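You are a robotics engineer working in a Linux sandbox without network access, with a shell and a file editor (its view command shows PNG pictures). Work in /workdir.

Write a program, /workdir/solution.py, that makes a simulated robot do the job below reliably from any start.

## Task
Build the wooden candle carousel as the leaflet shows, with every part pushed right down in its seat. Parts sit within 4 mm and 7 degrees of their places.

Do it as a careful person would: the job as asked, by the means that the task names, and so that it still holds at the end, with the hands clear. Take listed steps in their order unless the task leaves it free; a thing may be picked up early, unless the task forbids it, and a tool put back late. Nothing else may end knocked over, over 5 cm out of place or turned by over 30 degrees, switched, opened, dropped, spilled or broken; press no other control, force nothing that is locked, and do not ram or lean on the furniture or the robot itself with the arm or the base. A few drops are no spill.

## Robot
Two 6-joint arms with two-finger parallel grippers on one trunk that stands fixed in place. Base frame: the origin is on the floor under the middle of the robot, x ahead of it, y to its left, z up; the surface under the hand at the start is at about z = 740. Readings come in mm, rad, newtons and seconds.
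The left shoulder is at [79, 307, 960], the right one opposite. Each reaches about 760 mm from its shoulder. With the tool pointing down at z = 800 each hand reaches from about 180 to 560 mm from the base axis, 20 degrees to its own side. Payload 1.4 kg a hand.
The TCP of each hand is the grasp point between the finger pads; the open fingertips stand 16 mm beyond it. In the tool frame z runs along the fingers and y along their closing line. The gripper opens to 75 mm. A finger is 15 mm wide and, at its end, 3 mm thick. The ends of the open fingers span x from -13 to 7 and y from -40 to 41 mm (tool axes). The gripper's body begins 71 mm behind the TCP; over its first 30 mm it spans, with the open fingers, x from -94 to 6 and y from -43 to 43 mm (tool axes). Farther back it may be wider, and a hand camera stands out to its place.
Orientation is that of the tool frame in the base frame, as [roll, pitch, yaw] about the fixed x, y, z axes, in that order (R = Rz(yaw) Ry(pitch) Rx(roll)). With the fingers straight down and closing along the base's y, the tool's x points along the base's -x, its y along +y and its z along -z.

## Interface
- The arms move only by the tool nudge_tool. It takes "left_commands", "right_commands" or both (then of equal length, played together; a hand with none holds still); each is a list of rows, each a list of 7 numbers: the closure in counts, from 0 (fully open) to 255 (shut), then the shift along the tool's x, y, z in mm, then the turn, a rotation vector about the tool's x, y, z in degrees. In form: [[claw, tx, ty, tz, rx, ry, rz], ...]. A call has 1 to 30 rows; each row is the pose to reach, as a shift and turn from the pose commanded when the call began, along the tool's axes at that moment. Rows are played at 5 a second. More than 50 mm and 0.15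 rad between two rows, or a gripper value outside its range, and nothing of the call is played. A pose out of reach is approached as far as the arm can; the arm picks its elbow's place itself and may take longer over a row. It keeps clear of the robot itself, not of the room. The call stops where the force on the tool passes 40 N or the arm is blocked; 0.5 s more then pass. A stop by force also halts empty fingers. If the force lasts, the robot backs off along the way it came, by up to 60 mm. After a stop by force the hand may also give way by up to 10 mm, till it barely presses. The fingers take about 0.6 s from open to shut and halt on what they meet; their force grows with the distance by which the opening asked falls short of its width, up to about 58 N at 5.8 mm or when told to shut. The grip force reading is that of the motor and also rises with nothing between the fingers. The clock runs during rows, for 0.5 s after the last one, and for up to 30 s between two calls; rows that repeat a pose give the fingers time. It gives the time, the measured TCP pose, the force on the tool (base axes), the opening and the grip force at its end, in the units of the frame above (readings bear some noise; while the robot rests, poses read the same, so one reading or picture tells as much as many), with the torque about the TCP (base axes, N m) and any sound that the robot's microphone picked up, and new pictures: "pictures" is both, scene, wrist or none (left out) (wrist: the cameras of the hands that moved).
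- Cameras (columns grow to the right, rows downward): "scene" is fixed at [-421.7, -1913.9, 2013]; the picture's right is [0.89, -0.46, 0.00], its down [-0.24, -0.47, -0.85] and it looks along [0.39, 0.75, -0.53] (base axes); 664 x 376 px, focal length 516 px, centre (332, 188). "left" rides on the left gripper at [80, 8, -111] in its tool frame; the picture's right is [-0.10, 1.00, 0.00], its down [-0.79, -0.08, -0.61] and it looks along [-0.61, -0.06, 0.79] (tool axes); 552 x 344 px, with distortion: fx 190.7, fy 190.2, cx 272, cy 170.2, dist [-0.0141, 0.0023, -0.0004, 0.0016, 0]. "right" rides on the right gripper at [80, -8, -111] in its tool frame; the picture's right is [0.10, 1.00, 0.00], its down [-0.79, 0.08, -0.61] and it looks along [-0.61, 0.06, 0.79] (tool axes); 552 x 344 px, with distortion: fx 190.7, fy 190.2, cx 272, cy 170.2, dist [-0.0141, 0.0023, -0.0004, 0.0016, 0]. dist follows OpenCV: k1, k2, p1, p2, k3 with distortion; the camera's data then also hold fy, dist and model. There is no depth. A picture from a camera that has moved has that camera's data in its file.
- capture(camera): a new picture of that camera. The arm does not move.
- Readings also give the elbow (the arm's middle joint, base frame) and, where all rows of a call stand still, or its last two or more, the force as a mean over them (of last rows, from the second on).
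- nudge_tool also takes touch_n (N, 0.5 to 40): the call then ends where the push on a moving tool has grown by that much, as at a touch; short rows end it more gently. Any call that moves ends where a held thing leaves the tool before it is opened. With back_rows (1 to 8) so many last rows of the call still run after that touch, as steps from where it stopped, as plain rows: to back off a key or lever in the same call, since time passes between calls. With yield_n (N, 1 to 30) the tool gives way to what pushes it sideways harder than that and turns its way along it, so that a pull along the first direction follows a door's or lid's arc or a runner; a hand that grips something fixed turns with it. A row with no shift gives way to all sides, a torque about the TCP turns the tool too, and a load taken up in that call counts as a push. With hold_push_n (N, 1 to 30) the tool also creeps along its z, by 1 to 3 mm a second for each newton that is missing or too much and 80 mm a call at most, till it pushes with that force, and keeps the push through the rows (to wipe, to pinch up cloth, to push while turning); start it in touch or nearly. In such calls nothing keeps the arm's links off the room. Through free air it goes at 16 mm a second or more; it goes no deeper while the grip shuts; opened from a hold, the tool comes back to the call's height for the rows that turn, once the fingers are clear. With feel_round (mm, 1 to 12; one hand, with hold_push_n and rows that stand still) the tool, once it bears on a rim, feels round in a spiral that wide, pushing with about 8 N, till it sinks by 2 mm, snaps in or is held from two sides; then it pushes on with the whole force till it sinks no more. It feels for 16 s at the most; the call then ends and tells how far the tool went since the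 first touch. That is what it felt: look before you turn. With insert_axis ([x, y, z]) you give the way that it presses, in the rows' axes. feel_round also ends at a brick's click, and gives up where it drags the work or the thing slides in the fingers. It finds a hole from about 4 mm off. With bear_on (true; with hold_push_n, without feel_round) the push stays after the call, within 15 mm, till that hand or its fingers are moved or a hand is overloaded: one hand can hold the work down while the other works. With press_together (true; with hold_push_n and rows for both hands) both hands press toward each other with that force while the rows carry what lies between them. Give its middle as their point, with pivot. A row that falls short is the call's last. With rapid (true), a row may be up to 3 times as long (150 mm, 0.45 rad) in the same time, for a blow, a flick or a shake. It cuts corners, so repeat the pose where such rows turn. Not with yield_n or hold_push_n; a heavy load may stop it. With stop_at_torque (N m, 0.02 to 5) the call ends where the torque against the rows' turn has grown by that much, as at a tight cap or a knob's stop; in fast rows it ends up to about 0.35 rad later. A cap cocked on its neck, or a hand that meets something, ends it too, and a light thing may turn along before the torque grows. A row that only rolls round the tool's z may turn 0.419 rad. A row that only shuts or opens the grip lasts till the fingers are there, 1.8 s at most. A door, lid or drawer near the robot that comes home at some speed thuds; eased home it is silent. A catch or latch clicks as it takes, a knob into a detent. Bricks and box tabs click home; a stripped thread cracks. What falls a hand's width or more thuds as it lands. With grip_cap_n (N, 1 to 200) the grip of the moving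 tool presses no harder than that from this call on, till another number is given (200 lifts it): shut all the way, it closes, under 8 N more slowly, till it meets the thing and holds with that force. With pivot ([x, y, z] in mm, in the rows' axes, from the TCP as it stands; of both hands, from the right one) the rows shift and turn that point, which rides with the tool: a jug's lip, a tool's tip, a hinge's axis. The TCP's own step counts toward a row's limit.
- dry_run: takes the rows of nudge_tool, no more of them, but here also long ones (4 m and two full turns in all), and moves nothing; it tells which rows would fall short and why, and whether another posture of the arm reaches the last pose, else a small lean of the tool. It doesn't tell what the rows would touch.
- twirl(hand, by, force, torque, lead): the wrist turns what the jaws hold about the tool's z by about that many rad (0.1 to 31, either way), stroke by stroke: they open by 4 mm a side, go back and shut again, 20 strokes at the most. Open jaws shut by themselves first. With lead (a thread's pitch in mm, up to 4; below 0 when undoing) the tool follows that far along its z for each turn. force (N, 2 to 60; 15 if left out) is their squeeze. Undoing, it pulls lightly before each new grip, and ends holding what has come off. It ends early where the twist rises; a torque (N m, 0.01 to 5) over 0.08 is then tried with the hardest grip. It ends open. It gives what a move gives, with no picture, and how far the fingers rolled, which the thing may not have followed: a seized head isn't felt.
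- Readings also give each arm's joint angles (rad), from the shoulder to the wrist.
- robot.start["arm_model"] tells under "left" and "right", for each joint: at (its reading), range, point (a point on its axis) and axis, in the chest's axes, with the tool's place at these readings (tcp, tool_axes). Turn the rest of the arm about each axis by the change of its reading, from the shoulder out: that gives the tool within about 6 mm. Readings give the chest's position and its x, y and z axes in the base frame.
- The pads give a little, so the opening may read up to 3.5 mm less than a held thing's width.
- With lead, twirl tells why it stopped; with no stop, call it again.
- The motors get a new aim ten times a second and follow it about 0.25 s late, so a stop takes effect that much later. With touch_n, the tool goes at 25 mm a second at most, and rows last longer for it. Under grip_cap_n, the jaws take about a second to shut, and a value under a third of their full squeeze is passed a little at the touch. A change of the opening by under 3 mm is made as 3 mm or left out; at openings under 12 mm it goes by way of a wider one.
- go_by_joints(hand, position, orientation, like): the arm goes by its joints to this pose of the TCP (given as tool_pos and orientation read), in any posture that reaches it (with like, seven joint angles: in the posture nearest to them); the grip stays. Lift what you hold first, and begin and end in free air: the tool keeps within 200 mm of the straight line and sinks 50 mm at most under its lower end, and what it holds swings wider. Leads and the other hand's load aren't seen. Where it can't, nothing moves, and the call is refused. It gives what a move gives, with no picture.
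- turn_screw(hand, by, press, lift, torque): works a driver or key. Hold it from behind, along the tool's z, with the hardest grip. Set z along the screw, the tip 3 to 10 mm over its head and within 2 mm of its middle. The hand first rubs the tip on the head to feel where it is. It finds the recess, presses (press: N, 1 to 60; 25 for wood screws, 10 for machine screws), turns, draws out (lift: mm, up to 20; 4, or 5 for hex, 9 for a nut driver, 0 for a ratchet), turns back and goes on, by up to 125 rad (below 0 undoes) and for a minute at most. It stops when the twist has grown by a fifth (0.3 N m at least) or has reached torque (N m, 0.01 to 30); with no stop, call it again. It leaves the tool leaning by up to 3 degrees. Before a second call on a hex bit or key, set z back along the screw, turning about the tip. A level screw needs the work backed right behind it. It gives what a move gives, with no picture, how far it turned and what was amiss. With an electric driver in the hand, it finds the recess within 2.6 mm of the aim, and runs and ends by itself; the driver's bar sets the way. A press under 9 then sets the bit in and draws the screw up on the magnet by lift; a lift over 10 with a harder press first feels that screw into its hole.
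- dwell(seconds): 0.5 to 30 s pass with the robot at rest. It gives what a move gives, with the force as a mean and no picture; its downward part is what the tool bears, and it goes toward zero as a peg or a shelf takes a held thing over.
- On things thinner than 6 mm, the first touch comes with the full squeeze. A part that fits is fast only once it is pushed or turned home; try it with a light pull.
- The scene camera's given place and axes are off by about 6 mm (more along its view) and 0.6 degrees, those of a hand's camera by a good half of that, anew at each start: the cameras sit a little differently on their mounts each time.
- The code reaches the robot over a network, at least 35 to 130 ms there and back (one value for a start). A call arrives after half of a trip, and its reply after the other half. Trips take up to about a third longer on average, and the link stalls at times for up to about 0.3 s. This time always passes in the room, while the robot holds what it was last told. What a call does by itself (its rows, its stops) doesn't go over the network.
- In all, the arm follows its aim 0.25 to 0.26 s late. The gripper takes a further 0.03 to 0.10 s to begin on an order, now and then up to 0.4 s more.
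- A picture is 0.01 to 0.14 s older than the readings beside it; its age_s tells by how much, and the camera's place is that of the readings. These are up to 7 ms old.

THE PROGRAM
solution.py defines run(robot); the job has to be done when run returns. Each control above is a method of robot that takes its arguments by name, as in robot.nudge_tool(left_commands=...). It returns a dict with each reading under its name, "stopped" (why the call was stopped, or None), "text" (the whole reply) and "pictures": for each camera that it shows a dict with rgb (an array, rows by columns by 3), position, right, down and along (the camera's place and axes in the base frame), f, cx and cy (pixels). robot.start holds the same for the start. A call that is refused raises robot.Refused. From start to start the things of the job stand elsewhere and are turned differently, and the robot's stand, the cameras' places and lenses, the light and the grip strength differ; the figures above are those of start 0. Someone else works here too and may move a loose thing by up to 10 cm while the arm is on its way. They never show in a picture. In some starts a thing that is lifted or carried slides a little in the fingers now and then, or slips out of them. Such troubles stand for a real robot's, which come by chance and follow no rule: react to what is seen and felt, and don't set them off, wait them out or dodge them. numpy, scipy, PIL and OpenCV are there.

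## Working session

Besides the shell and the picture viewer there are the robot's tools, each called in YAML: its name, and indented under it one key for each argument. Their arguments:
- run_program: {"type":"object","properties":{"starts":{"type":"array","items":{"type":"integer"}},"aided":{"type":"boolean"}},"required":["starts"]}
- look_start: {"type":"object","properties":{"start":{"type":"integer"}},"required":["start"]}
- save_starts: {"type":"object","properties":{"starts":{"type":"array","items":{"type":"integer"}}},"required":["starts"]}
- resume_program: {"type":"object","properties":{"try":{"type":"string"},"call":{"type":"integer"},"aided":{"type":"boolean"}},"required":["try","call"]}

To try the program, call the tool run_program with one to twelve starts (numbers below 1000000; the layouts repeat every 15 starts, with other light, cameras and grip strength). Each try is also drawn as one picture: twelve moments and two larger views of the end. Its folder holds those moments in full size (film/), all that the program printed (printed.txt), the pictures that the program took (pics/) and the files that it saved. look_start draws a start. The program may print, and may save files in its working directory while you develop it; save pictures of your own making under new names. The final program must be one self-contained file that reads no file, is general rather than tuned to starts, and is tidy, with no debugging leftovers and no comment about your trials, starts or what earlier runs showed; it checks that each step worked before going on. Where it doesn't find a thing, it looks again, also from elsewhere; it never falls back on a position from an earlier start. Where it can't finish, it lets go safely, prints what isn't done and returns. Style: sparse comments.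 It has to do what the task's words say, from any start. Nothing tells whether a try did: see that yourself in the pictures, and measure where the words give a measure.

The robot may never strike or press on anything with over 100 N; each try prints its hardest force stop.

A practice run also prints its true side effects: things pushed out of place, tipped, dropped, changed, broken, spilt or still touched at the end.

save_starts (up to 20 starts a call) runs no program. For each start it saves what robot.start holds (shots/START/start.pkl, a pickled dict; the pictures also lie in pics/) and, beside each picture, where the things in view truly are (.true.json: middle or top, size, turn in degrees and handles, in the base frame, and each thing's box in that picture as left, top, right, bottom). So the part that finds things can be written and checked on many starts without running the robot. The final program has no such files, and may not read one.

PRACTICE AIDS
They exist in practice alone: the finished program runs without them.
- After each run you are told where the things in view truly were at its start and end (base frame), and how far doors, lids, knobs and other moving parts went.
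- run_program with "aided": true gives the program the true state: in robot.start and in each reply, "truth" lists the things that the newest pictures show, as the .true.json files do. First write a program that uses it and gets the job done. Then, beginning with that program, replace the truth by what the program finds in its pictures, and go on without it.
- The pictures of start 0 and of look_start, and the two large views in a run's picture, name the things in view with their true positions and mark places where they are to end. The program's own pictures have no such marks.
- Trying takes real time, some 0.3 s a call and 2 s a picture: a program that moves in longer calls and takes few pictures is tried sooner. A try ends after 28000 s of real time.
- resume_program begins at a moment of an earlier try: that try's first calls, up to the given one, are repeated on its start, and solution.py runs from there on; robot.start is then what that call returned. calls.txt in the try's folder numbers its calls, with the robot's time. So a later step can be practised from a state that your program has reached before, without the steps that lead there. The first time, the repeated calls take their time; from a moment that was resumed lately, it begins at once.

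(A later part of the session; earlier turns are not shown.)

```bash
cd /workdir && cat src/80_job.py src/66_look.py
```

```text
# ---------------------------------------------------------------- the job

GOOD, FAIR = 5, 9
PATIENCE = 30


class Job(Fitter):
    """Works through the leaflet."""

    def __init__(self, robot):
        arms = [Arm(robot, side) for side in SIDES]
        arms[0].other, arms[1].other = arms[::-1]
        super().__init__(arms, None)
        self.effort, self.given_up, self.settled = collections.Counter(), set(), False

    def start(self):
        views = survey(self.arms)
        for arm in self.arms:
            arm.cast = colour_cast([view for view in views if view.chain is arm])
        self.world = World(self.arms, calibrate(self.arms, views))
        self.take_stock(views)

    def loose(self, part):
        return [t for t in self.world.all(part) if t.seat is None]

    def burdens(self, thing):
        """The loose things that lie on this one."""
        raised = inv(shifted(thing.place, np.outer([5, 12, 20, 30], UP)))
        return [t for t in self.world.things if t is not thing and t.seat is None and t.part not in (BASE, RACK, BOARD)
                and norm(t.middle - thing.middle) < t.part.radius + thing.part.radius + 30
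                and thing.part.gap(apply(raised @ t.place, coarse(t.part, 2.5))).min() < 0]

    def any_way_round(self, step):
        """The part's seats for every turn of the turntable or hub that holds it."""
        base, = self.mounted(BASE)
        if step.holder is BASE:
            seats, cost = self.open_seats(step) if self.free_seats(step) else (step.seats[0] @ step.turns, np.zeros(len(step.turns)))
            return base.place @ seats, cost
        wheel = STEP_OF[step.holder]
        goals = ((base.place @ wheel.seats[0] @ wheel.turns[::2] @ step.seats[0])[:, None] @ step.turns[::2]).reshape(-1, 4, 4)
        return goals, np.zeros(len(goals))

    def best_of(self, things, planner, enough):
        """The cheapest plan for one of the things."""
        best = Plan(), None
        for thing in things:
            best = min(best, (planner(thing), thing), key=lambda b: b[0].cost + (b[1].failures * 1.5 if b[1] else 0))
            if best[0].cost < enough:
                break
        return best

    def direct(self, step, things, goals, cost, ignored=()):
        return self.best_of(things, lambda t: carry_plan(self.rooms([t, *ignored]), t, goals, cost, step), GOOD - 1)

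    def indirect(self, step, things, ignored=()):
        goals, cost = self.any_way_round(step)
        riders = self.mounted(step.part) if step.holder is not BASE else []
        return self.best_of(things, lambda t: fetch_plan(self.rooms([t, *ignored]), self.rooms([t, *ignored, *riders]), t, goals, cost), 12)

    def fetch(self, plan, thing):
        thing.failures += 0.5
        self.take(plan, thing)
        self.set_down(plan.arm, thing, plan)

    def clear_away(self, things):
        for thing in things:
            plan, _ = self.indirect(STEP_OF[thing.part], [thing])
            if plan.arm:
                return self.fetch(plan, thing) or True

    def advance(self, step):
        """Does the next thing that brings a part of this step nearer to its seat."""
        holder, = self.mounted(step.holder)
        loose = self.loose(step.part)
        for thing in loose:
            if self.entered_seat(thing, step) is not None:
                plan = carry_plan(self.rooms([thing]), thing, thing.place[None], 0)
                if plan.arm:
                    self.take(plan, thing, 0)
                    return self.seat(thing, step)
        free = sorted((t for t in loose if not self.burdens(t)), key=lambda t: t.failures + t.middle[0] / 500)
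        if not free and self.clear_away(self.burdens(loose[0])):
            return
        free = free or loose
        seats, cost = self.open_seats(step)
        plan, thing = self.direct(step, free, holder.place @ seats, cost)
        #D note("direct", show(plan, thing))
        riders = self.mounted(step.part) if step.holder is not BASE else []
        if plan.cost > GOOD and step.holder is not BASE:
            spun, _ = self.direct(step, free, *self.any_way_round(step), riders)
            #D note("spun", show(spun, _))
            if spun.cost < min(plan.cost - 2, FAIR):
                bearing = [np.arctan2(*(inv(holder.place) @ T)[1::-1, 3]) for T in [spun.goal, *holder.place @ seats]]
                angle = min(wrap(bearing[0] - np.array(bearing[1:])), key=abs)
                if abs(angle) > 0.15:
                    return self.spin(holder, holder if step.holder is HUB else self.mounted(SPINDLE)[0], angle)
        if plan.cost > FAIR + 4 * (thing.failures if thing else 0):
            detour, other = self.indirect(step, free)
            #D note("fetch", show(detour, other))
            if detour.arm and detour.cost < plan.cost + 8:
                return self.fetch(detour, other)
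        if plan.arm:
            thing.failures += 1
            self.take(plan, thing)
            return self.seat(thing, step)
        self.make_room(step, free)

    def make_room(self, step, things):
        """Where no grasp suits: looks closer, drags one of the things nearer or clears a neighbour away."""
        for thing in things:
            if not thing.studied:
                return self.study(thing)
        for thing in things:
            cost, *plan = self.drag_plan(thing)
            if cost < np.inf:
                return self.drag(thing, *plan)
        others = [t for t in self.world.things if t.seat is None and t.part in STEP_OF and 0 < norm(t.middle - things[0].middle) < 170]
        others = sorted(others, key=lambda t: norm(t.middle - things[0].middle))[:4]
        if not self.clear_away([t for t in others if self.indirect(step, things[:1], [t])[0].arm] or others[:2]):
            raise Trouble("no grasp")

    def recover(self, step, trouble):
        """Gets both arms clear, and deals with what a hand holds or has lost."""
        for arm in self.arms:
            arm.sync()
        for arm in self.arms:
            thing = self.held(arm)
            if thing is None:
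                if arm.claw == 255 and arm.opening > 2:
                    self.let_go(arm, opening_for(arm.opening))
                self.get_clear(arm)
            elif self.has_lost(arm) or self.see([arm.view()], [thing]).get(thing, 1) < 0.15 and arm.opening < 2.5:
                self.world.put(thing, shifted(thing.place, UP * (TABLE + 10 - thing.middle[2])), ON_TABLE)
                self.get_clear(arm)
                self.look_for(thing, [], reach=220, fallen=True)
            elif isinstance(trouble, Unfit) or thing.retries > 2 or not step or thing.part is not step.part or not self.mounted(BASE):
                thing.retries = 0
                self.get_clear(arm)
                self.set_down(arm, thing)
            else:
                thing.retries += 1
                self.seat(thing, step)

    def next_step(self):
        """The first step that isn't done and can be."""
        for step in STEPS:
            if step.part.name not in self.given_up and self.free_seats(step):
                if all(part is step.part or part is BASE or not self.free_seats(STEP_OF[part]) for part in step.guides):
                    return step

    def inspect(self):
        """Looks from two sides whether all that was seated is still there."""
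        for base in self.mounted(BASE):
            for arm in self.arms:
                T = self.viewpoint(arm, base.middle + UP * 90, 0, TABLE + 200)
                if T is not None:
                    self.travel(arm, T)
                    self.check(arm, base.middle)

    def build(self):
        trouble = None
        while True:
            step = self.next_step()
            stage = step and (step.part.name, len(self.free_seats(step)))
            self.effort[stage] += 1
            if self.effort[stage] > PATIENCE:
                if step is None:
                    return
                self.given_up.add(step.part.name)
                continue
            try:
                if trouble or any(map(self.held, self.arms)):
                    last, trouble = trouble, None
                    self.recover(step, last)
                elif step is None:
                    self.inspect()
                    if self.next_step() is None:
                        return
                elif not self.mounted(BASE) or not self.loose(step.part):
                    self.effort[stage] += 4
                    self.search_table()
                elif step.part is SPINDLE and self.effort[stage] < 8 and not self.settled:
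                    self.draw_near(*self.mounted(BASE))
                    self.settled = True
                else:
                    self.advance(step)
            except (Trouble, Stopped, ValueError, IndexError) as error:
                #D note("TROUBLE", repr(error) if not isinstance(error, (ValueError, IndexError)) else traceback.format_exc())
                trouble = error
            #D self.checkpoint()

    def put_down_anywhere(self, arm):
        """Lowers what the hand holds until it is about to touch, and lets go."""
        thing = self.held(arm)
        Q, slack = arm.solve(shifted(arm.place, np.outer(np.arange(0, 400, 4), -UP)))
        free = np.cumprod((self.room(arm).gaps(Q, arm.opening, thing) > 0) & (slack > 0.01)).sum()
        if free:
            arm.move(list(Q[:free]))
        self.world.hand_over(thing, None)
        self.let_go(arm, opening_for(thing.width))

    def finish(self):
        """Takes the hands clear and tells what isn't done."""
        for arm in self.arms * 2:
            with contextlib.suppress(Trouble, Stopped):
                if self.held(arm):
                    self.put_down_anywhere(arm)
                self.get_clear(arm)
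                self.park(arm)
        missing = [f"{step.part.name} ({len(self.free_seats(step))})" for step in STEPS if self.free_seats(step)]
        print("Not done: " + ", ".join(missing) if missing else "The carousel is built.")


def run(robot):
    job = Job(robot)
    try:
        job.start()
    except Stopped as error:
        return print("Nothing is done: the arms can't look over the table:", error)
    try:
        job.build()
    finally:
        job.finish()


# ---------------------------------------------------------------- keeping things in sight

IN_HAND = np.array([2.5, 0.5, 2.5, 0.05, 0.15, 0.05])
SWAY = {HUB: (3, 3, 1, 0.025, 0.025, 0.08), TURNTABLE: (0.8, 0.8, 0.7, 0.02, 0.02, 0.08), CROSSBAR: (3, 3, 0.5, 0.01, 0.01, 0.02),
        SPINDLE: (0, 0, 0, 0.012, 0.012, 0), PILLAR: (0, 0, 0, 0.015, 0.015, 0), VANE: (0.5, 0.5, 0.5, 0.02, 0.02, 0.04)}
MOST_LEAN = {SPINDLE: 0.021, PILLAR: 0.03}
CLEARLY_SEEN = {VANE: 0.48, CROSSBAR: 0.48, HUB: 0.45}


def sway(thing):
    """How far a thing may shift and turn unnoticed in its holder, and about which of its points."""
    part = thing.part
    if isinstance(thing.holder, Arm):
        return IN_HAND, inv(thing.local)[:3, 3]
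    if thing.holder is None:
        return (np.array([4, 4, 2.5, 0.15, 0.15, 0.07]) if part is VANE else leeway(part) * [1, 1, 1, 1, 1, part.turns or thing.lies]), part.middle
    return np.array(SWAY.get(part, (0.5, 0.5, 0.5, 0.02, 0.02, 0))), None


def is_between_pads(thing):
    pads = np.array([(x, 0, z) for x in (-10, -3, 4) for z in range(-16, 17, 4)])
    return thing.part.distance(apply(inv(thing.local), pads)).min() < 1


def is_alike(part, A, B):
    """Whether the part fills much the same room at both places."""
    return part.distance(apply(inv(A) @ B, part.corners)).max() < 3.5


class Watcher(Mover):
    """Keeps the world in step with the pictures."""

    def rate(self, views, things):
        """The share of the things' edges that the views bear out, how many they show, and the fit."""
        _, seen, fit = self.world.fit(things, views)
        return agreement(seen.reshape(1, -1, 2))[0] * EASE.get(things[0].part, 1), seen[..., 0].sum(), fit

    def track(self, views, thing, spread, about, starts):
        """Searches about these places in its holder for one that suits the thing and its riders better."""
        world, arm = self.world, views[-1].chain
        group = [thing] + [t for t in world.things if t.holder is thing and thing.part not in WHEELS][:6]
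        best = self.rate(views, group)[0] + 0.03, thing.local, world.P.copy()
        world.loosen(thing, spread, about)
        for start in starts:
            thing.local = start
            J = np.kron(np.eye(2), arm.place[:3, :3]) @ world.relative(thing, arm)[1]
            doubt = J @ world.P @ J.T + np.diag(PICTURE_AGE[:6] ** 2)
            T = search([t.body for t in group], views, world.bodies(group), doubt, solids=None if thing.holder else [])
            leap, far = offset(T, thing.place), ramp(norm(apply(T, thing.part.middle) - thing.middle), 6, 25)
            own_share = moved(start, world.P[thing.columns] @ J.T @ np.linalg.solve(doubt, leap))
            thing.local = start @ inv(thing.place) @ T if thing.seat is None else own_share
            score = self.rate(views, group)[0]
            if score > 0.2 + 0.25 * far and (not isinstance(thing.holder, Arm) or is_between_pads(thing)):
                merit = score - min(0.002 * leap @ np.linalg.solve(doubt, leap), 0.1)
                best = max(best, (merit, thing.local, world.P), key=lambda b: b[0])
        _, thing.local, world.P = best

    def follow_turn(self, views, wheel):
        """Finds how far the turntable or the hub has turned, by its holes and its riders. Tells whether it has."""
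        group = [t for t in self.world.things if t.rides_on(wheel)]
        others, best = self.world.bodies(group), (0, 0)
        for middle in 0.26 * np.array([0, 1, -1, 2, -2, 3, -3, 4, -4]):
            T, angles = wheel.place @ turn(UP, middle), middle + np.linspace(-0.12, 0.12, 13)
            placed = [(t.part, T @ inv(wheel.place) @ t.place) for t in group]
            outlines = [Outline(view, *body, others + placed[:k] + placed[k + 1:], 1.5 if group[k] is wheel else 4, group[k] is wheel)
                        for view in views for k, body in enumerate(placed)]
            count = sum(len(o.P) for o in outlines)
            merit = likeness([o for o in outlines if len(o.P)], T, wheel.place @ turn(UP, angles), 0.7) * count / (count + 10)
            merit -= 0.1 * abs(angles) + 0.06 * ramp(abs(angles), 0.02, 0.1)
            if merit.max() > max(best[0], 0.3 if middle else 0.15):
                best = merit.max(), angles[merit.argmax()]
            if best[0] > 0.55:
                break
        #D if abs(best[1]) > 0.05: note("    turned", wheel.part.name, best[1] / DEG, best[0])
        if abs(best[1]) > 0.03:
            wheel.local = wheel.local @ turn(UP, best[1])
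            self.world.loosen(wheel, [0.3, 0.3, 0.3, 0.005, 0.005, 0.05])
            return True

    def see(self, views, things):
        """Takes in the views. Gives, for each thing in sight, the share of its edges that they bear out."""
        scores = {}
        for thing in sorted(things, key=lambda t: (len(t.holders), -t.part.radius)):
            spread, about = sway(thing)
            restless = thing.seat is not None and thing.part in (*WHEELS, SPINDLE, CROSSBAR, PILLAR)
            self.world.loosen(thing, spread * (0.3 if restless and thing.part is not PILLAR else 0.1), about)
            score, shown, fit = self.rate(views, [thing])
            if shown < 25 or any(scores.get(h, 1) < h.least for h in thing.holders):
                continue
            held = isinstance(thing.holder, Arm)
            for wider, limit in ((1, 1 if held else 0.5 + 0.15 * restless), (3, 0.4 * (held or restless) + 0.3 * (thing.holder is None))):
                if score < limit:
                    self.track(views, thing, spread * wider, about, [thing.local])
                    score, shown, fit = self.rate(views, [thing])
            if score > 0.25:
                self.world.update(*fit)
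                if thing.holder is None:
                    self.world.ground(thing)
                if restless and thing.part in MOST_LEAN:
                    self.world.confine(thing, MOST_LEAN[thing.part])
                if restless and thing.part in WHEELS and self.follow_turn(views, thing):
                    score, shown, fit = self.rate(views, [thing])
                    self.world.update(*fit)
            if score > 0.25 or shown > 40:
                scores[thing] = score
        #D self.seen(views, scores)
        return scores

    def check(self, arm, point, focus=None):
        """Looks at all things about the point, and finds again what isn't there."""
        if self.has_lost(arm):
            raise Trouble("the thing has left the hand")
        things = [t for t in self.world.things if norm((t.middle - point)[:2]) < t.part.radius + 90 or t is focus or t.holder is arm]
        views, posture = [arm.view()], [a.q for a in self.arms]
        scores = self.see(views, things)
        strict = CLEARLY_SEEN.get(focus and focus.part, 0.3) * bool(focus and focus.holder is None) / LEAST_SEEN
        lost = [t for t in scores if scores[t] < t.least * max(strict * (t is focus), 1)]
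        gone = focus in scores and focus.part is VANE and focus.holder is None and self.turn_over(focus, views, scores[focus])
        for thing in [] if gone else lost:
            if not isinstance(thing.holder, Arm) and thing in self.world.things:
                thing.least *= 0.6
                gone |= self.look_for(thing, list(views), [t for t in lost if t.holder is None])
        if gone or any(norm(a.q - q) > 0.01 for a, q in zip(self.arms, posture)):
            raise Trouble("a thing had to be looked for")
        return scores

    def turn_over(self, vane, views, score):
        """A vane looks much the same upside down. Tells whether the views show it to lie the other way up."""
        T, others = vane.place @ UPSIDE_DOWN, self.world.bodies([vane])
        for drop in (0, TABLE - apply(T, VANE.corners)[:, 2].min()):
            twin, merit = examine(VANE, shifted(T, UP * drop), views, others, leeway(VANE))
            if merit - oddness(VANE, twin, others) > max(score + 0.06, 0.52):
                #D note("  turned over", round(score, 2), round(merit, 2))
                self.lay(vane, twin)
                return True
        return False

    def view_of(self, point, k, floor):
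        """A picture of the point from one of several sides."""
        arms = sorted(self.arms, key=lambda arm: norm(arm.points[0] - point))
        for arm in arms[::-1] if k % 3 == 0 else arms:
            T = self.viewpoint(arm, point, 0.6 * (-1) ** k, floor)
            if T is not None:
                with contextlib.suppress(Trouble):
                    self.travel(arm, T)
                    return arm.view()
        return self.arms[k % 2].view()

    def study(self, thing):
        """Looks at a loose thing from two sides."""
        thing.studied = True
        views = [self.view_of(thing.middle, k, TABLE + 110) for k in (1, 2)]
        self.track(views, thing, 1.5 * sway(thing)[0], sway(thing)[1], [thing.local] * 2)
        if self.see(views, [thing]).get(thing, 1) < 0.4:
            self.look_for(thing, views, reach=180)

    def look_for(self, thing, views, unsure=(), reach=130, fallen=False):
        """Finds a thing that isn't where it was thought to be, or else forgets it. Tells whether it had moved."""
        world, part, centre = self.world, thing.part, thing.middle
        group = [t for t in world.things if t.rides_on(thing)]
        floor = max(apply(t.place, t.part.corners)[:, 2].max() for t in group) + 50
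        shown = []
        #D note("look for", part.name, centre)
        for k, enough in enumerate((0.58, 0.52, 0.45, 0.38)):
            if k:
                views.append(self.view_of(centre, k, max(floor, TABLE + 110)))
                scores = {} if fallen else self.see(views[-1:], thing.holders + [thing])
                for holder in thing.holders:
                    if scores.get(holder, 1) < holder.least:
                        return self.look_for(holder, views, unsure)
                shown += [scores[t] for t in scores if t is thing]
                if scores.get(thing, 0) > enough - 0.15 * bool(thing.holder):
                    return False
            if views and (thing.holder is None or k > 1):
                known = world.bodies(group + list(unsure))
                relief = Relief(views, centre[:2] - reach - part.radius, centre[:2] + reach + part.radius)
                for body in known:
                    relief.erase(*body)
                for T, score in find(relief, part, 1, known, centre, reach):
                    #D note("  found", k, round(score, 2), apply(T, part.middle))
                    if score > 0.38 and thing.holder is None and is_alike(part, T, thing.place):
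                        return False
                    if score > enough:
                        if len(group) > 1 and T[:3, 0] @ thing.place[:3, 0] < 0:
                            T = T @ turn(UP, np.pi)
                        self.lay(thing, T)
                        self.see(views[-1:], group)
                        return True
        if thing.seat is not None and max(shown, default=1) > 0.17:
            return False
        #D note("  forgotten")
        world.things = [t for t in world.things if t not in group]
        return True

    def lay(self, thing, T):
        """Takes in that the thing lies here."""
        world, k = self.world, seat_at(thing.part, T, self.world.bodies())
        thing.seat, thing.holder, thing.local, thing.least = None, None, T, LEAST_SEEN
        world.put(thing, T, sway(thing)[0] * [1, 1, 0.6, 0.5, 0.5, 1])
        if k is not None:
            holder, step = world.things[k], STEP_OF[thing.part]
            world.put(thing, inv(holder.place) @ T, SEATED * [1, 1, 1, 1, 1, bool(thing.part.turns)], holder)
            if holder.part is step.holder:
                thing.seat = int(np.argmin([norm((seat - thing.local)[:3, 3]) for seat in step.seats]))
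        if len(world.clutter):
            near = cKDTree(apply(T, coarse(thing.part, 4))[:, :2]).query(world.clutter[:, :2], distance_upper_bound=15)[0] < 15
            world.clutter = world.clutter[~near | (world.clutter[:, 2] > TABLE + 45)]

    def take_stock(self, views):
        """Adds the parts of the kit that aren't yet known, and all else on the table as clutter."""
        world = self.world
        for part, T, _ in find_kit(views, world.bodies(), {p: count - len(world.all(p)) for p, count in KIT.items()}):
            self.lay(world.add(part, T), T)
        world.clutter = find_clutter(views, world.bodies())
        across = [t.middle[1] for t in world.things] + list(world.span)
        world.span = max(min(across), -620), min(max(across), 620)

    def search_table(self):
        """Looks over the whole table once more, from other places."""
        views = []
        for arm in self.arms:
            poses = moved(survey_poses(arm), RANDOM.normal(size=(len(SURVEY), 6)) * [20, 20, 5, 0.05, 0.05, 0.15])
            Q, slack = arm.solve(poses)
            for T in poses[(slack > 0.05) & (Room(self.world, arm, spacing=5).gaps(Q, arm.opening, self.held(arm)) > 15)]:
                with contextlib.suppress(Trouble):
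                    self.travel(arm, T)
                    views.append(arm.view())
        for thing in self.world.things[::-1]:
            if thing.holder is None and examine(*thing.body, views, self.world.bodies([thing]), leeway(thing.part))[1] < 0.25:
                self.world.things = [t for t in self.world.things if not t.rides_on(thing)]
        self.take_stock(views)
```

```bash
cd /workdir && cat src/12_motion.py src/45_room.py src/40_world.py
```

```text
# The joints are springs with friction: N mm per rad, and how far they trail their aim, bare and for each N m.
STIFFNESS = np.array([80, 80, 80, 10, 10, 10]) * 1e3
DRAG = np.array([4.2, 4.6, 4, 8.2, 7.5, 6.2]) * 1e-3
DRAG_BY_LOAD = np.array([0, 1.35, 0.8, 1.5, 0, 0]) * 1e-3
STEP_SPREAD = np.array([1.5, 3.5, 3.5, 3.3, 2.3, 3]) * 1e-3
OPEN = 75.0


class Stopped(Exception):
    pass


class Arm(Chain):
    """Moves one arm by its joints."""

    def __init__(self, robot, side):
        super().__init__(robot.start, side)
        self.robot, self.other, self.claw = robot, None, 0
        self.q = self.aim = self.motor_angles(robot.start)
        self.play, self.bias, self.load = np.zeros(6), np.zeros(6), np.zeros(6)
        self.read(robot.start)

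    @property
    def place(self):
        return self.hand(self.q, self.play, load=self.load)

    def drag(self, q):
        return DRAG + DRAG_BY_LOAD * abs(self.weight_torque(q))

    def read(self, reply):
        q = self.motor_angles(reply)
        if abs(q - self.q).max() > 8e-4:
            lag, band = q - self.aim - self.bias, 1.5 * self.drag(q)
            self.q, self.play = q, np.tanh(lag / 0.002)
            self.load = (lag - np.clip(lag, -band, band)) * STIFFNESS / 1000
        self.opening, self.reply = reply[self.side + "_grip_width"], reply

    def send(self, aims, claws=None, **options):
        claws = np.broadcast_to(self.claw if claws is None else claws, len(aims))
        steps = [self.path(pair, 44) for pair in itertools.pairwise([self.aim, *aims])]
        aims, claws = np.concatenate(steps), np.repeat(claws, [len(s) for s in steps])
        for k in range(0, len(aims), 30):
            T = inv(self.fk(self.aim)) @ self.fk(aims[k:k + 30])
            rows = np.c_[claws[k:k + 30], T[:, :3, 3], rotvec(T[:, :3, :3]) / DEG]
            try:
                reply = self.robot.nudge_tool(**{self.side + "_commands": rows.tolist()}, **options)
            except self.robot.Refused as refusal:
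                raise Stopped(str(refusal)) from refusal
            self.aim, self.claw = aims[k:k + 30][-1], claws[k:k + 30][-1]
            self.read(reply)
            self.other.read(reply)
            if reply["stopped"]:
                self.aim = self.q
                raise Stopped(reply["stopped"])

    def lead(self, Q):
        """Aims that make the joints follow Q in spite of their friction."""
        at, sense, aims = self.q, np.zeros(6), []
        for q, drag in zip(Q, self.drag(np.array(Q))):
            go = abs(q - at) > 1.5e-3
            at, sense = np.where(go, q, at), np.where(go, np.sign(q - at), sense)
            aims.append(q + sense * drag - self.bias)
        return np.array(aims), sense

    def follow(self, Q, push=None, claws=None, **options):
        """Goes along motor angles, a row each. push is the force (N) on a point that each row adds."""
        aims, sense = self.lead(Q)
        if push is not None:
            extra = np.array([self.jacobian(q, p)[:3].T @ f / STIFFNESS for q, p, f in zip(Q, *push)])
            aims = aims + extra * next((s for s in (1, 0.8, 0.6, 0.4, 0.2) if self.allows(aims + s * extra)), 0)
        self.send(aims, claws, **options)
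        return sense

    def allows(self, Q):
        T = self.fk(Q)
        return self.ik(T)[1].min() > 0.003 - 0.1 * (Q[:, 2].min() < 0.6) and CHEST.distance(apply(T, BODY_TIPS)).min() > 2

    def path(self, corners, step):
        """Rows through these motor angles."""
        rows = []
        for a, b in itertools.pairwise(corners):
            T = self.fk(np.linspace(a, b, 21))
            d = offset(T[1:], T[:-1])
            count = int(20 * max(norm(d[:, :3]).max() / step, norm(d[:, 3:]).max() / min(0.13, step / 300))) + 1
            rows += list(np.linspace(a, b, count + 1)[1:])
        return rows

    def line(self, T, step):
        """Motor angles along the straight way to T."""
        start = self.place
        d = offset(T, start)
        count = int(max(norm(d[:3]) / step, norm(d[3:]) / min(0.1, step / 100))) + 1
        Q, slack = self.solve(moved(start, np.linspace(0, 1, count + 1)[1:, None] * d), 2)
        if slack.min() < min(self.ik(self.fk(self.q))[1], 0) - 0.02:
            raise Stopped("out of reach")
        return list(Q)

    def move(self, Q):
        """Goes through free air, and learns from where it ends how the joints lie off their aims."""
        start = self.q
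        sense = self.follow([*Q, Q[-1]])
        miss = self.q - Q[-1]
        if abs(miss).max() > 0.1:
            raise Stopped("the arm fell short")
        if abs(miss).max() > 0.024:
            #D note("  resync", self.side, miss / DEG, self.q / DEG)
            self.sync()
            self.follow([Q[-1]] * 3)
        else:
            sure = (abs(Q[-1] - start) > 0.02) & (sense == np.sign(Q[-1] - start))
            self.bias = np.clip(self.bias + sure * (0.25 * np.clip(miss, -0.01, 0.01) - 0.1 * self.bias), -0.009, 0.009)

    def step(self, change):
        """Moves some joints a little, while friction holds the others, and learns from how far they got."""
        start, sense = self.q, np.sign(change)
        self.send([start + change + sense * self.drag(start) - self.bias] * 2)
        stuck = abs(self.q - start) < 0.2 * abs(change)
        miss = np.where(stuck, -sense * np.clip(abs(change), 0.002, 0.005), 0.6 * abs(sense) * (self.q - start - change))
        self.bias = np.clip(self.bias + np.clip(miss, -0.005, 0.005), -0.016, 0.016)

    def home_in(self, point, target, height, tolerance):
        """Brings a point of the tool to where the shoulder alone would lower it, by about height, onto target."""
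        for _ in range(9):
            p = apply(self.place, point)
            J = self.jacobian(self.q, p)[:3]
            level = (J - np.outer(J[:, 1], J[2] / J[2, 1]))[:2].T
            levers = norm(level) + 1e-6
            pairs = [list(pair) for pair in itertools.combinations((0, 2, 3, 4), 2)]
            joints = [1] + min(pairs, key=lambda k: (STEP_SPREAD[k] * levers[k] + 40 / levers[k]).sum()
                               / (abs(np.linalg.det(unit(level[k]))) + 1e-6))
            change = np.zeros(6)
            change[joints] = np.linalg.solve(J[:, joints], target - p)
            miss, sink = change * levers, -change[1] * J[2, 1]
            change[abs(miss) < tolerance] = 0
            if height and sink < 0.35 * height:
                change[:] = 0
            if abs(sink - height) > 1.2 + 0.3 * height:
                change[1] = (height - sink) / J[2, 1]
            if not change.any():
                break
            self.step(change)
        #D note("    home_in", _, miss, sink)

    def lower(self, point, height, rows):
        """Brings a point of the tool to this height by the shoulder alone, so that friction holds the other joints."""
        p = apply(self.place, point)
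        change = (height - p[2]) / self.jacobian(self.q, p)[2, 1]
        turns = np.r_[np.arange(rows) + 1, rows] / rows * change + np.sign(change) * self.drag(self.q)[1]
        self.send(self.q - self.bias + np.outer(turns, np.eye(6)[1]))

    def feel_down(self, point, heights):
        """Lowers a point of the tool to these heights until the other joints give way. Tells whether they have."""
        start = self.q
        for height in heights:
            self.lower(point, height, 2)
            if norm(self.jacobian(self.q, apply(self.place, point))[:3] @ ((self.q - start) * [1, 0, 1, 1, 1, 1])) > 0.3:
                return True
        return False

    def relax(self):
        self.send([self.q - self.bias] * 2)

    def sync(self):
        """Makes the robot's aim the pose that the arm is in."""
        q, T = self.q, self.fk(self.q)
        with contextlib.suppress(self.robot.Refused):
            self.read(self.robot.go_by_joints(hand=self.side, position=T[:3, 3].tolist(),
                                              orientation=Rotation.from_matrix(T[:3, :3]).as_euler("xyz").tolist()))
            self.aim, self.bias, self.load = q, np.zeros(6), np.zeros(6)

    def grip(self, opening, force=None, rows=1):
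        claw = 255 * (1 - np.clip(opening, 0, OPEN) / OPEN)
        self.send([self.aim] * rows, claw, **({} if force is None else {"grip_cap_n": force}))

    def view(self):
        picture = self.robot.capture(camera=self.side)["pictures"][self.side]
        return View(picture, self, self.q, self.play, self.opening)

# ---------------------------------------------------------------- free room

def ball(centre, radius):
    return Round([(0.6 * radius, -radius), (radius, -0.4 * radius), (radius, 0.4 * radius), (0.6 * radius, radius)]).corners + centre


BODY = Shape([box((-95, 6.5), (-43, 43), (-92, -62)), box((-97, -60), (-25, 25), (-111, -90)),
              Round([(30, -205), (30, -90)], at=(-45, 0)), box((-20, 70), (-12, 12), (-129, -119)), Block(CAMERA.corners[:8])])
BODY_TIPS = np.concatenate([CAMERA.corners[:8], PALM.corners[:8], ring(30, 20) * 30 + [-45, 0, -205]])
FINGERTIPS = np.array([(6.5, 0, 16), (-5, 0, 16), (-13, 0, 2), (-32, 0, -18)])
CHEST = Shape([box((-60, 160), (-440, 440), (700, 872)), box((-60, 30), (-70, 70), (872, 1400))]
              + [Round([(58, 872), (58, 990), (30, 1025)], at=(60, y)) for y in (-300, 300)])


def links(arm, Q):
    """The arm between its elbow and its hand as rods: two ends and a radius."""
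    P, axes, T = arm.frames(Q)
    across = axes[..., 3, :] * 15
    return [(P[..., 2, :], P[..., 3, :], 45), (P[..., 3, :] - across, P[..., 3, :] + across, 42),
            (P[..., 3, :], apply(T, arm.wrist) + axes[..., 4, :] * 65 * arm.sign, 38)]


def parked(arm):
    return arm.ik(pose([290, 510 * arm.sign, 1040]) @ aimed(0.7 * arm.sign, 0.3))[0]


def is_parked(arm):
    return norm(arm.q - parked(arm)) < 0.12


@functools.lru_cache(12)
def arm_cloud(arm, posture):
    """Points that lie well around the arm."""
    q = np.array(posture)
    rods = links(arm, q) + [(*arm.frames(q)[0][1:3], 50)] + [(*apply(arm.fk(q), [[x, 0, -120], [0, 0, -20]]), 45) for x in (-60, 70)]
    return thinned(np.concatenate([ball(p, r + 25) for a, b, r in rods for p in between(a, b, 25)]), 20)


def near_box(P, corners, margin):
    return P[((P > corners.min(0) - margin) & (P < corners.max(0) + margin)).all(1)]


def least_gap(shape, T, P, opening=None):
    """For each place of the shape, the least gap to the points. With opening, of a pair of fingers."""
    least = np.full(len(T), FAR)
    P = near_box(P, T[:, :3, 3], norm(shape.middle) + shape.radius + FAR + OPEN / 2) if len(T) else P
    for k in range(0, len(T), 16):
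        some = T[k:k + 16]
        centres = apply(some, shape.middle * [1, opening is None, 1])
        half = 0 if opening is None else np.broadcast_to(opening, len(T))[k:k + 16, None] / 2
        near = near_box(P, centres, shape.radius + FAR + np.max(half))
        if len(near):
            back = inv(some).astype(np.float32)
            X = near @ back[:, :3, :3].swapaxes(1, 2) + back[:, None, :3, 3]
            if opening is not None:
                X[..., 1] = abs(X[..., 1]) - half
            least[k:k + 16] = shape.gap(X).min(1)
    return least


class Room:
    """What an arm has to keep clear of, as points. The other arm is parked, or in each of the given postures."""

    def __init__(self, world, arm, but=(), spacing=2.5, postures=None):
        self.arm, self.span, self.clutter = arm, world.span, cKDTree(world.clutter)
        bodies = [t.body for t in world.things if t not in but and t.holder is not arm]
        clouds = [arm_cloud(arm.other, tuple(q.round(2))) for q in ([parked(arm.other)] if postures is None else postures)]
        self.points = np.concatenate([apply(T, coarse(shape, spacing)) for shape, T in bodies]
                                     + [world.clutter, *clouds]).astype(np.float32)
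        self.tall = cKDTree(thinned(self.points[self.points[:, 2] > TABLE + 15], 12))

    def around(self, centre, radius):
        nearby = copy.copy(self)
        nearby.points = self.points[norm(self.points - centre) < radius]
        return nearby

    @staticmethod
    def fingertips(T, opening):
        """How high the fingers stay over the table."""
        return T[:, 2, 3] + (T[:, 2, :3] @ FINGERTIPS.T).min(-1) - abs(T[:, 2, 1]) * (opening / 2 + 3) - TABLE

    def fingers(self, T, opening, table=True):
        return np.minimum(least_gap(FINGER, T, self.points, opening), self.fingertips(T, opening) if table else FAR)

    def body(self, T):
        tips = apply(T, BODY_TIPS)
        return np.min([least_gap(BODY, T, self.points), tips[..., 2].min(-1) - TABLE, CHEST.distance(tips).min(-1)], 0)

    def links(self, Q):
        rods = links(self.arm, Q)
        P = [(a + t * (b - a), r) for (a, b, r), count in zip(rods, (7, 2, 3)) for t in np.linspace(0, 1, count)]
        P, radius = np.array([p for p, _ in P]), np.array([r for _, r in P])[:, None]
        gaps = np.minimum(self.tall.query(P, distance_upper_bound=45 + FAR)[0], P[..., 2] - TABLE)
        gaps[-3:] = np.minimum(gaps[-3:], CHEST.distance(P[-3:]))
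        return (gaps - radius).min(0)

    def load(self, part, T):
        return np.minimum(least_gap(part, T, self.points), apply(T, part.corners)[..., 2].min(-1) - TABLE)

    def gaps(self, Q, opening, held=None):
        """The least gap of the arm, its hand and what it holds, at each of these motor angles."""
        T = self.arm.hand(Q)
        gaps = [self.fingers(T, opening), self.body(T), self.links(Q)]
        return np.min(gaps + ([self.load(held.part, T @ held.local)] if held else []), 0)

    def way(self, start, goal, opening, held, margin):
        """Corners of a free way between two postures. Near its ends it may be as tight as they are."""
        arm, ends = self.arm, np.array([start, goal])
        tight, spots = self.gaps(ends, opening, held), arm.fk(ends)

        def free(a, b):
            Q = np.linspace(a, b, int(abs(b - a).max() / 0.03) + 2)
            for some in (Q[3::6], Q):
                if len(some):
                    T = arm.fk(some)
                    away = norm(offset(T[:, None], spots) * [1, 1, 1, 100, 100, 100])
                    need = np.minimum((np.minimum(tight - 2, 6) + 0.006 * margin * np.maximum(away - 30, 0)).min(1), margin)
                    if (T[:, 2, 3] > 1200).any() or (self.gaps(some, opening, held) < need).any():
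                        return False
            return True

        if free(start, goal):
            return [start, goal]
        trees = [[start]], [[goal]]
        for k in range(700):
            grown, other = trees[k % 2], trees[1 - k % 2]
            chain = grown[RANDOM.integers(len(grown)) if k > 12 else 0]
            if k < 30 or k % 6 < 2:
                far = arm.fk(chain[-1] + RANDOM.uniform(0, 0.1 + 0.6 * (k > 5)) * (other[0][0] - chain[-1]))
                inward = unit((arm.points[0] - far[:3, 3]) * [1, 1, 0]) * RANDOM.uniform(0, 120) * (k % 4 > 1)
                far = moved(shifted(far, UP * RANDOM.uniform(30, 200) + inward), RANDOM.normal(size=6) * [1, 1, 0, 0.01, 0.01, 0.01] * min(k, 40))
            else:
                far = moved(arm.fk(chain[-1]), RANDOM.uniform(0.2, 1) * RANDOM.normal([0, 0, 30, 0, 0, 0], [90] * 3 + [0.3] * 3))
            q, room = arm.ik(far)
            if room < 0.05 or not free(chain[-1], q):
                continue
            grown.append(chain + [q])
            for rest in sorted(other, key=lambda c: norm(c[-1] - q) + norm(np.diff(c, axis=0)).sum())[:3]:
                if free(q, rest[-1]):
                    corners = grown[-1] + rest[::-1]
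                    return shortened(corners[::-1] if k % 2 else corners, free)
        return None


def shortened(corners, free):
    k = 1
    while k < len(corners) - 1:
        if free(corners[k - 1], corners[k + 1]):
            del corners[k]
        else:
            k += 1
    return corners


@functools.cache
def coarse(shape, spacing):
    return thinned(shape.surface, spacing * (1.6 if shape.radius > 95 else 1))

# ---------------------------------------------------------------- what is where

ON_TABLE = np.array([4, 4, 0.3, 0.002, 0.002, 0.08])
LEAST_SEEN = 0.22
PICTURE_AGE = np.array([0.05] * 3 + [3e-4] * 3 + [1e-4, 0.03, 0.03])


def carried(by):
    """The twist of a point that lies at this offset from the origin of a twisted body."""
    return np.block([[np.eye(3), -skew(by)], [np.zeros((3, 3)), np.eye(3)]])


class Thing:
    """A part and its place in its holder: the table (None), a hand or another thing."""

    def __init__(self, part, local, holder, first):
        self.part, self.local, self.holder, self.columns = part, local, holder, slice(first, first + 6)
        self.seat, self.width, self.least, self.studied = None, None, LEAST_SEEN, False
        self.failures = self.retries = self.releases = 0

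    @property
    def place(self):
        return self.local if self.holder is None else self.holder.place @ self.local

    @property
    def body(self):
        return self.part, self.place

    @property
    def middle(self):
        return apply(self.place, self.part.middle)

    @property
    def lies(self):
        return abs(self.place[2, 2]) < 0.9

    @property
    def holders(self):
        return self.holder.holders + [self.holder] if isinstance(self.holder, Thing) else []

    def rides_on(self, other):
        return self is other or other in self.holders


class World:
    """A Kalman filter over both arms' errors and the places of all things."""

    def __init__(self, arms, covariance):
        self.arms, self.P, self.things = arms, covariance, []
        self.postures = [arm.q for arm in arms]
        self.clutter, self.span = np.zeros((0, 3)), (-300, 300)

    def add(self, part, place):
        self.things.append(Thing(part, place, None, len(self.P)))
        self.P = np.pad(self.P, (0, 6))
        return self.things[-1]

    def all(self, part):
        return [t for t in self.things if t.part is part]

    def bodies(self, but=()):
        return [t.body for t in self.things if t not in but]

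    def loosen(self, thing, spread, about=None):
        """Lets the thing have shifted and turned by so much, along its holder's axes."""
        A = carried(np.zeros(3) if about is None else -thing.local[:3, :3] @ about) * spread
        self.P[thing.columns, thing.columns] += A @ A.T

    def put(self, thing, local, spread, holder=None):
        thing.local, thing.holder = local, holder
        self.P[thing.columns], self.P[:, thing.columns] = 0, 0
        self.loosen(thing, spread)

    def refresh(self):
        """What was left over of an arm's errors fades as its posture changes."""
        for k, arm in enumerate(self.arms):
            change = norm(arm.q - self.postures[k])
            if change > 0.002:
                kept, rows = 0.92 * np.exp(-(change / 0.4) ** 2), np.arange(REST.start, REST.stop) + k * ERRORS
                arm.error[REST] *= kept
                self.P[rows] *= kept
                self.P[:, rows] *= kept
                self.P[rows, rows] += (1 - kept ** 2) * ERROR_SPREAD[REST] ** 2
                self.postures[k] = arm.q

    def jacobian(self, node):
        J = np.zeros((6, len(self.P)))
        if isinstance(node, Thing):
            outer = np.eye(4) if node.holder is None else node.holder.place
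            J = carried(outer[:3, :3] @ node.local[:3, 3]) @ self.jacobian(node.holder)
            J[:, node.columns] += np.kron(np.eye(2), outer[:3, :3])
        elif node is not None:
            J[:, self.arms.index(node) * ERRORS + np.arange(ERRORS)] = node.error_jacobian(node.q, node.play, False)
        return J

    def relative(self, thing, holder):
        """The thing's place in the holder's frame, and its Jacobian."""
        outer = np.eye(4) if holder is None else holder.place
        J = self.jacobian(thing) - carried(thing.place[:3, 3] - outer[:3, 3]) @ self.jacobian(holder)
        return inv(outer) @ thing.place, np.kron(np.eye(2), outer[:3, :3].T) @ J

    def doubt(self, thing, holder=None, at=np.zeros(3)):
        """Standard deviations of a point of the thing and of its turn, in the holder's frame."""
        self.refresh()
        local, J = self.relative(thing, holder)
        J = carried(local[:3, :3] @ at) @ J
        return np.sqrt(np.maximum(np.diag(J @ self.P @ J.T), 0))

    def hand_over(self, thing, holder):
        self.refresh()
        thing.local, J = self.relative(thing, holder)
        thing.holder = holder
        self.P[thing.columns] = J @ self.P
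        self.P[:, thing.columns] = self.P @ J.T

    def update(self, M, H, g, noise=0):
        """Takes in normal equations about M times the state."""
        PM = self.P @ M.T
        gain = np.linalg.solve((np.eye(len(M)) + H @ (M @ PM + noise)).T, PM.T).T
        step = gain @ g
        self.P -= gain @ H @ PM.T
        self.P = (self.P + self.P.T) / 2
        for k, arm in enumerate(self.arms):
            arm.error += step[k * ERRORS:(k + 1) * ERRORS]
        for thing in self.things:
            thing.local = moved(thing.local, step[thing.columns])

    def pin(self, thing, holder, local, spread):
        """Takes in that the thing lies at this place in the holder's frame."""
        self.refresh()
        now, J = self.relative(thing, holder)
        weights = np.asarray(spread, float) ** -2
        self.update(J, np.diag(weights), weights * offset(local, now))

    def ground(self, thing):
        """Takes in that a loose thing lies neither in the table nor in the air."""
        for _ in range(3):
            P = apply(thing.place, thing.part.corners)
            foot = P[P[:, 2].argmin()]
            if foot[2] > TABLE - 2 and not misfit(*thing.body, self.bodies([thing])):
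                return
            self.update(carried(foot - thing.place[:3, 3])[2:3] @ self.jacobian(thing), np.eye(1), TABLE - foot[2:])

    def confine(self, thing, most):
        """Takes in that a seated rod leans in its holder by no more than this."""
        lean, M = np.cross(UP, thing.local[:3, 2]), np.zeros((1, len(self.P)))
        if norm(lean) > most:
            M[0, thing.columns] = np.r_[ORIGIN, unit(lean)]
            self.update(M, np.eye(1) / 0.002 ** 2, np.array([most - norm(lean)]) / 0.002 ** 2)

    def fit(self, things, views, guesses=None):
        """Fits things to views without taking the result in."""
        self.refresh()
        rows, noise = [self.jacobian(t) for t in things], np.zeros((6 * len(things) + 9 * len(views),) * 2)
        for j, view in enumerate(views):
            current = norm(view.q - view.chain.q) < 0.002
            if current:
                view.rest = view.chain.error[REST].copy()
            view.update()
            J, k = view.jacobian(), slice(6 * len(things) + 9 * j, 6 * len(things) + 9 * j + 9)
            noise[k, k] = np.diag(PICTURE_AGE ** 2)
            if not current:
                noise[k, k] += (J[:, REST] * ERROR_SPREAD[REST] ** 2) @ J[:, REST].T
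                J[:, REST] = 0
            first = self.arms.index(view.chain) * ERRORS
            rows.append(np.pad(J, ((0, 0), (first, len(self.P) - first - ERRORS))))
        M, expected = np.concatenate(rows), [t.place for t in things]
        places, H, g, seen = align([t.part for t in things], expected, guesses or expected, views,
                                   self.bodies(things), M @ self.P @ M.T + noise)
        return places, seen, (M, H, g, noise)
```

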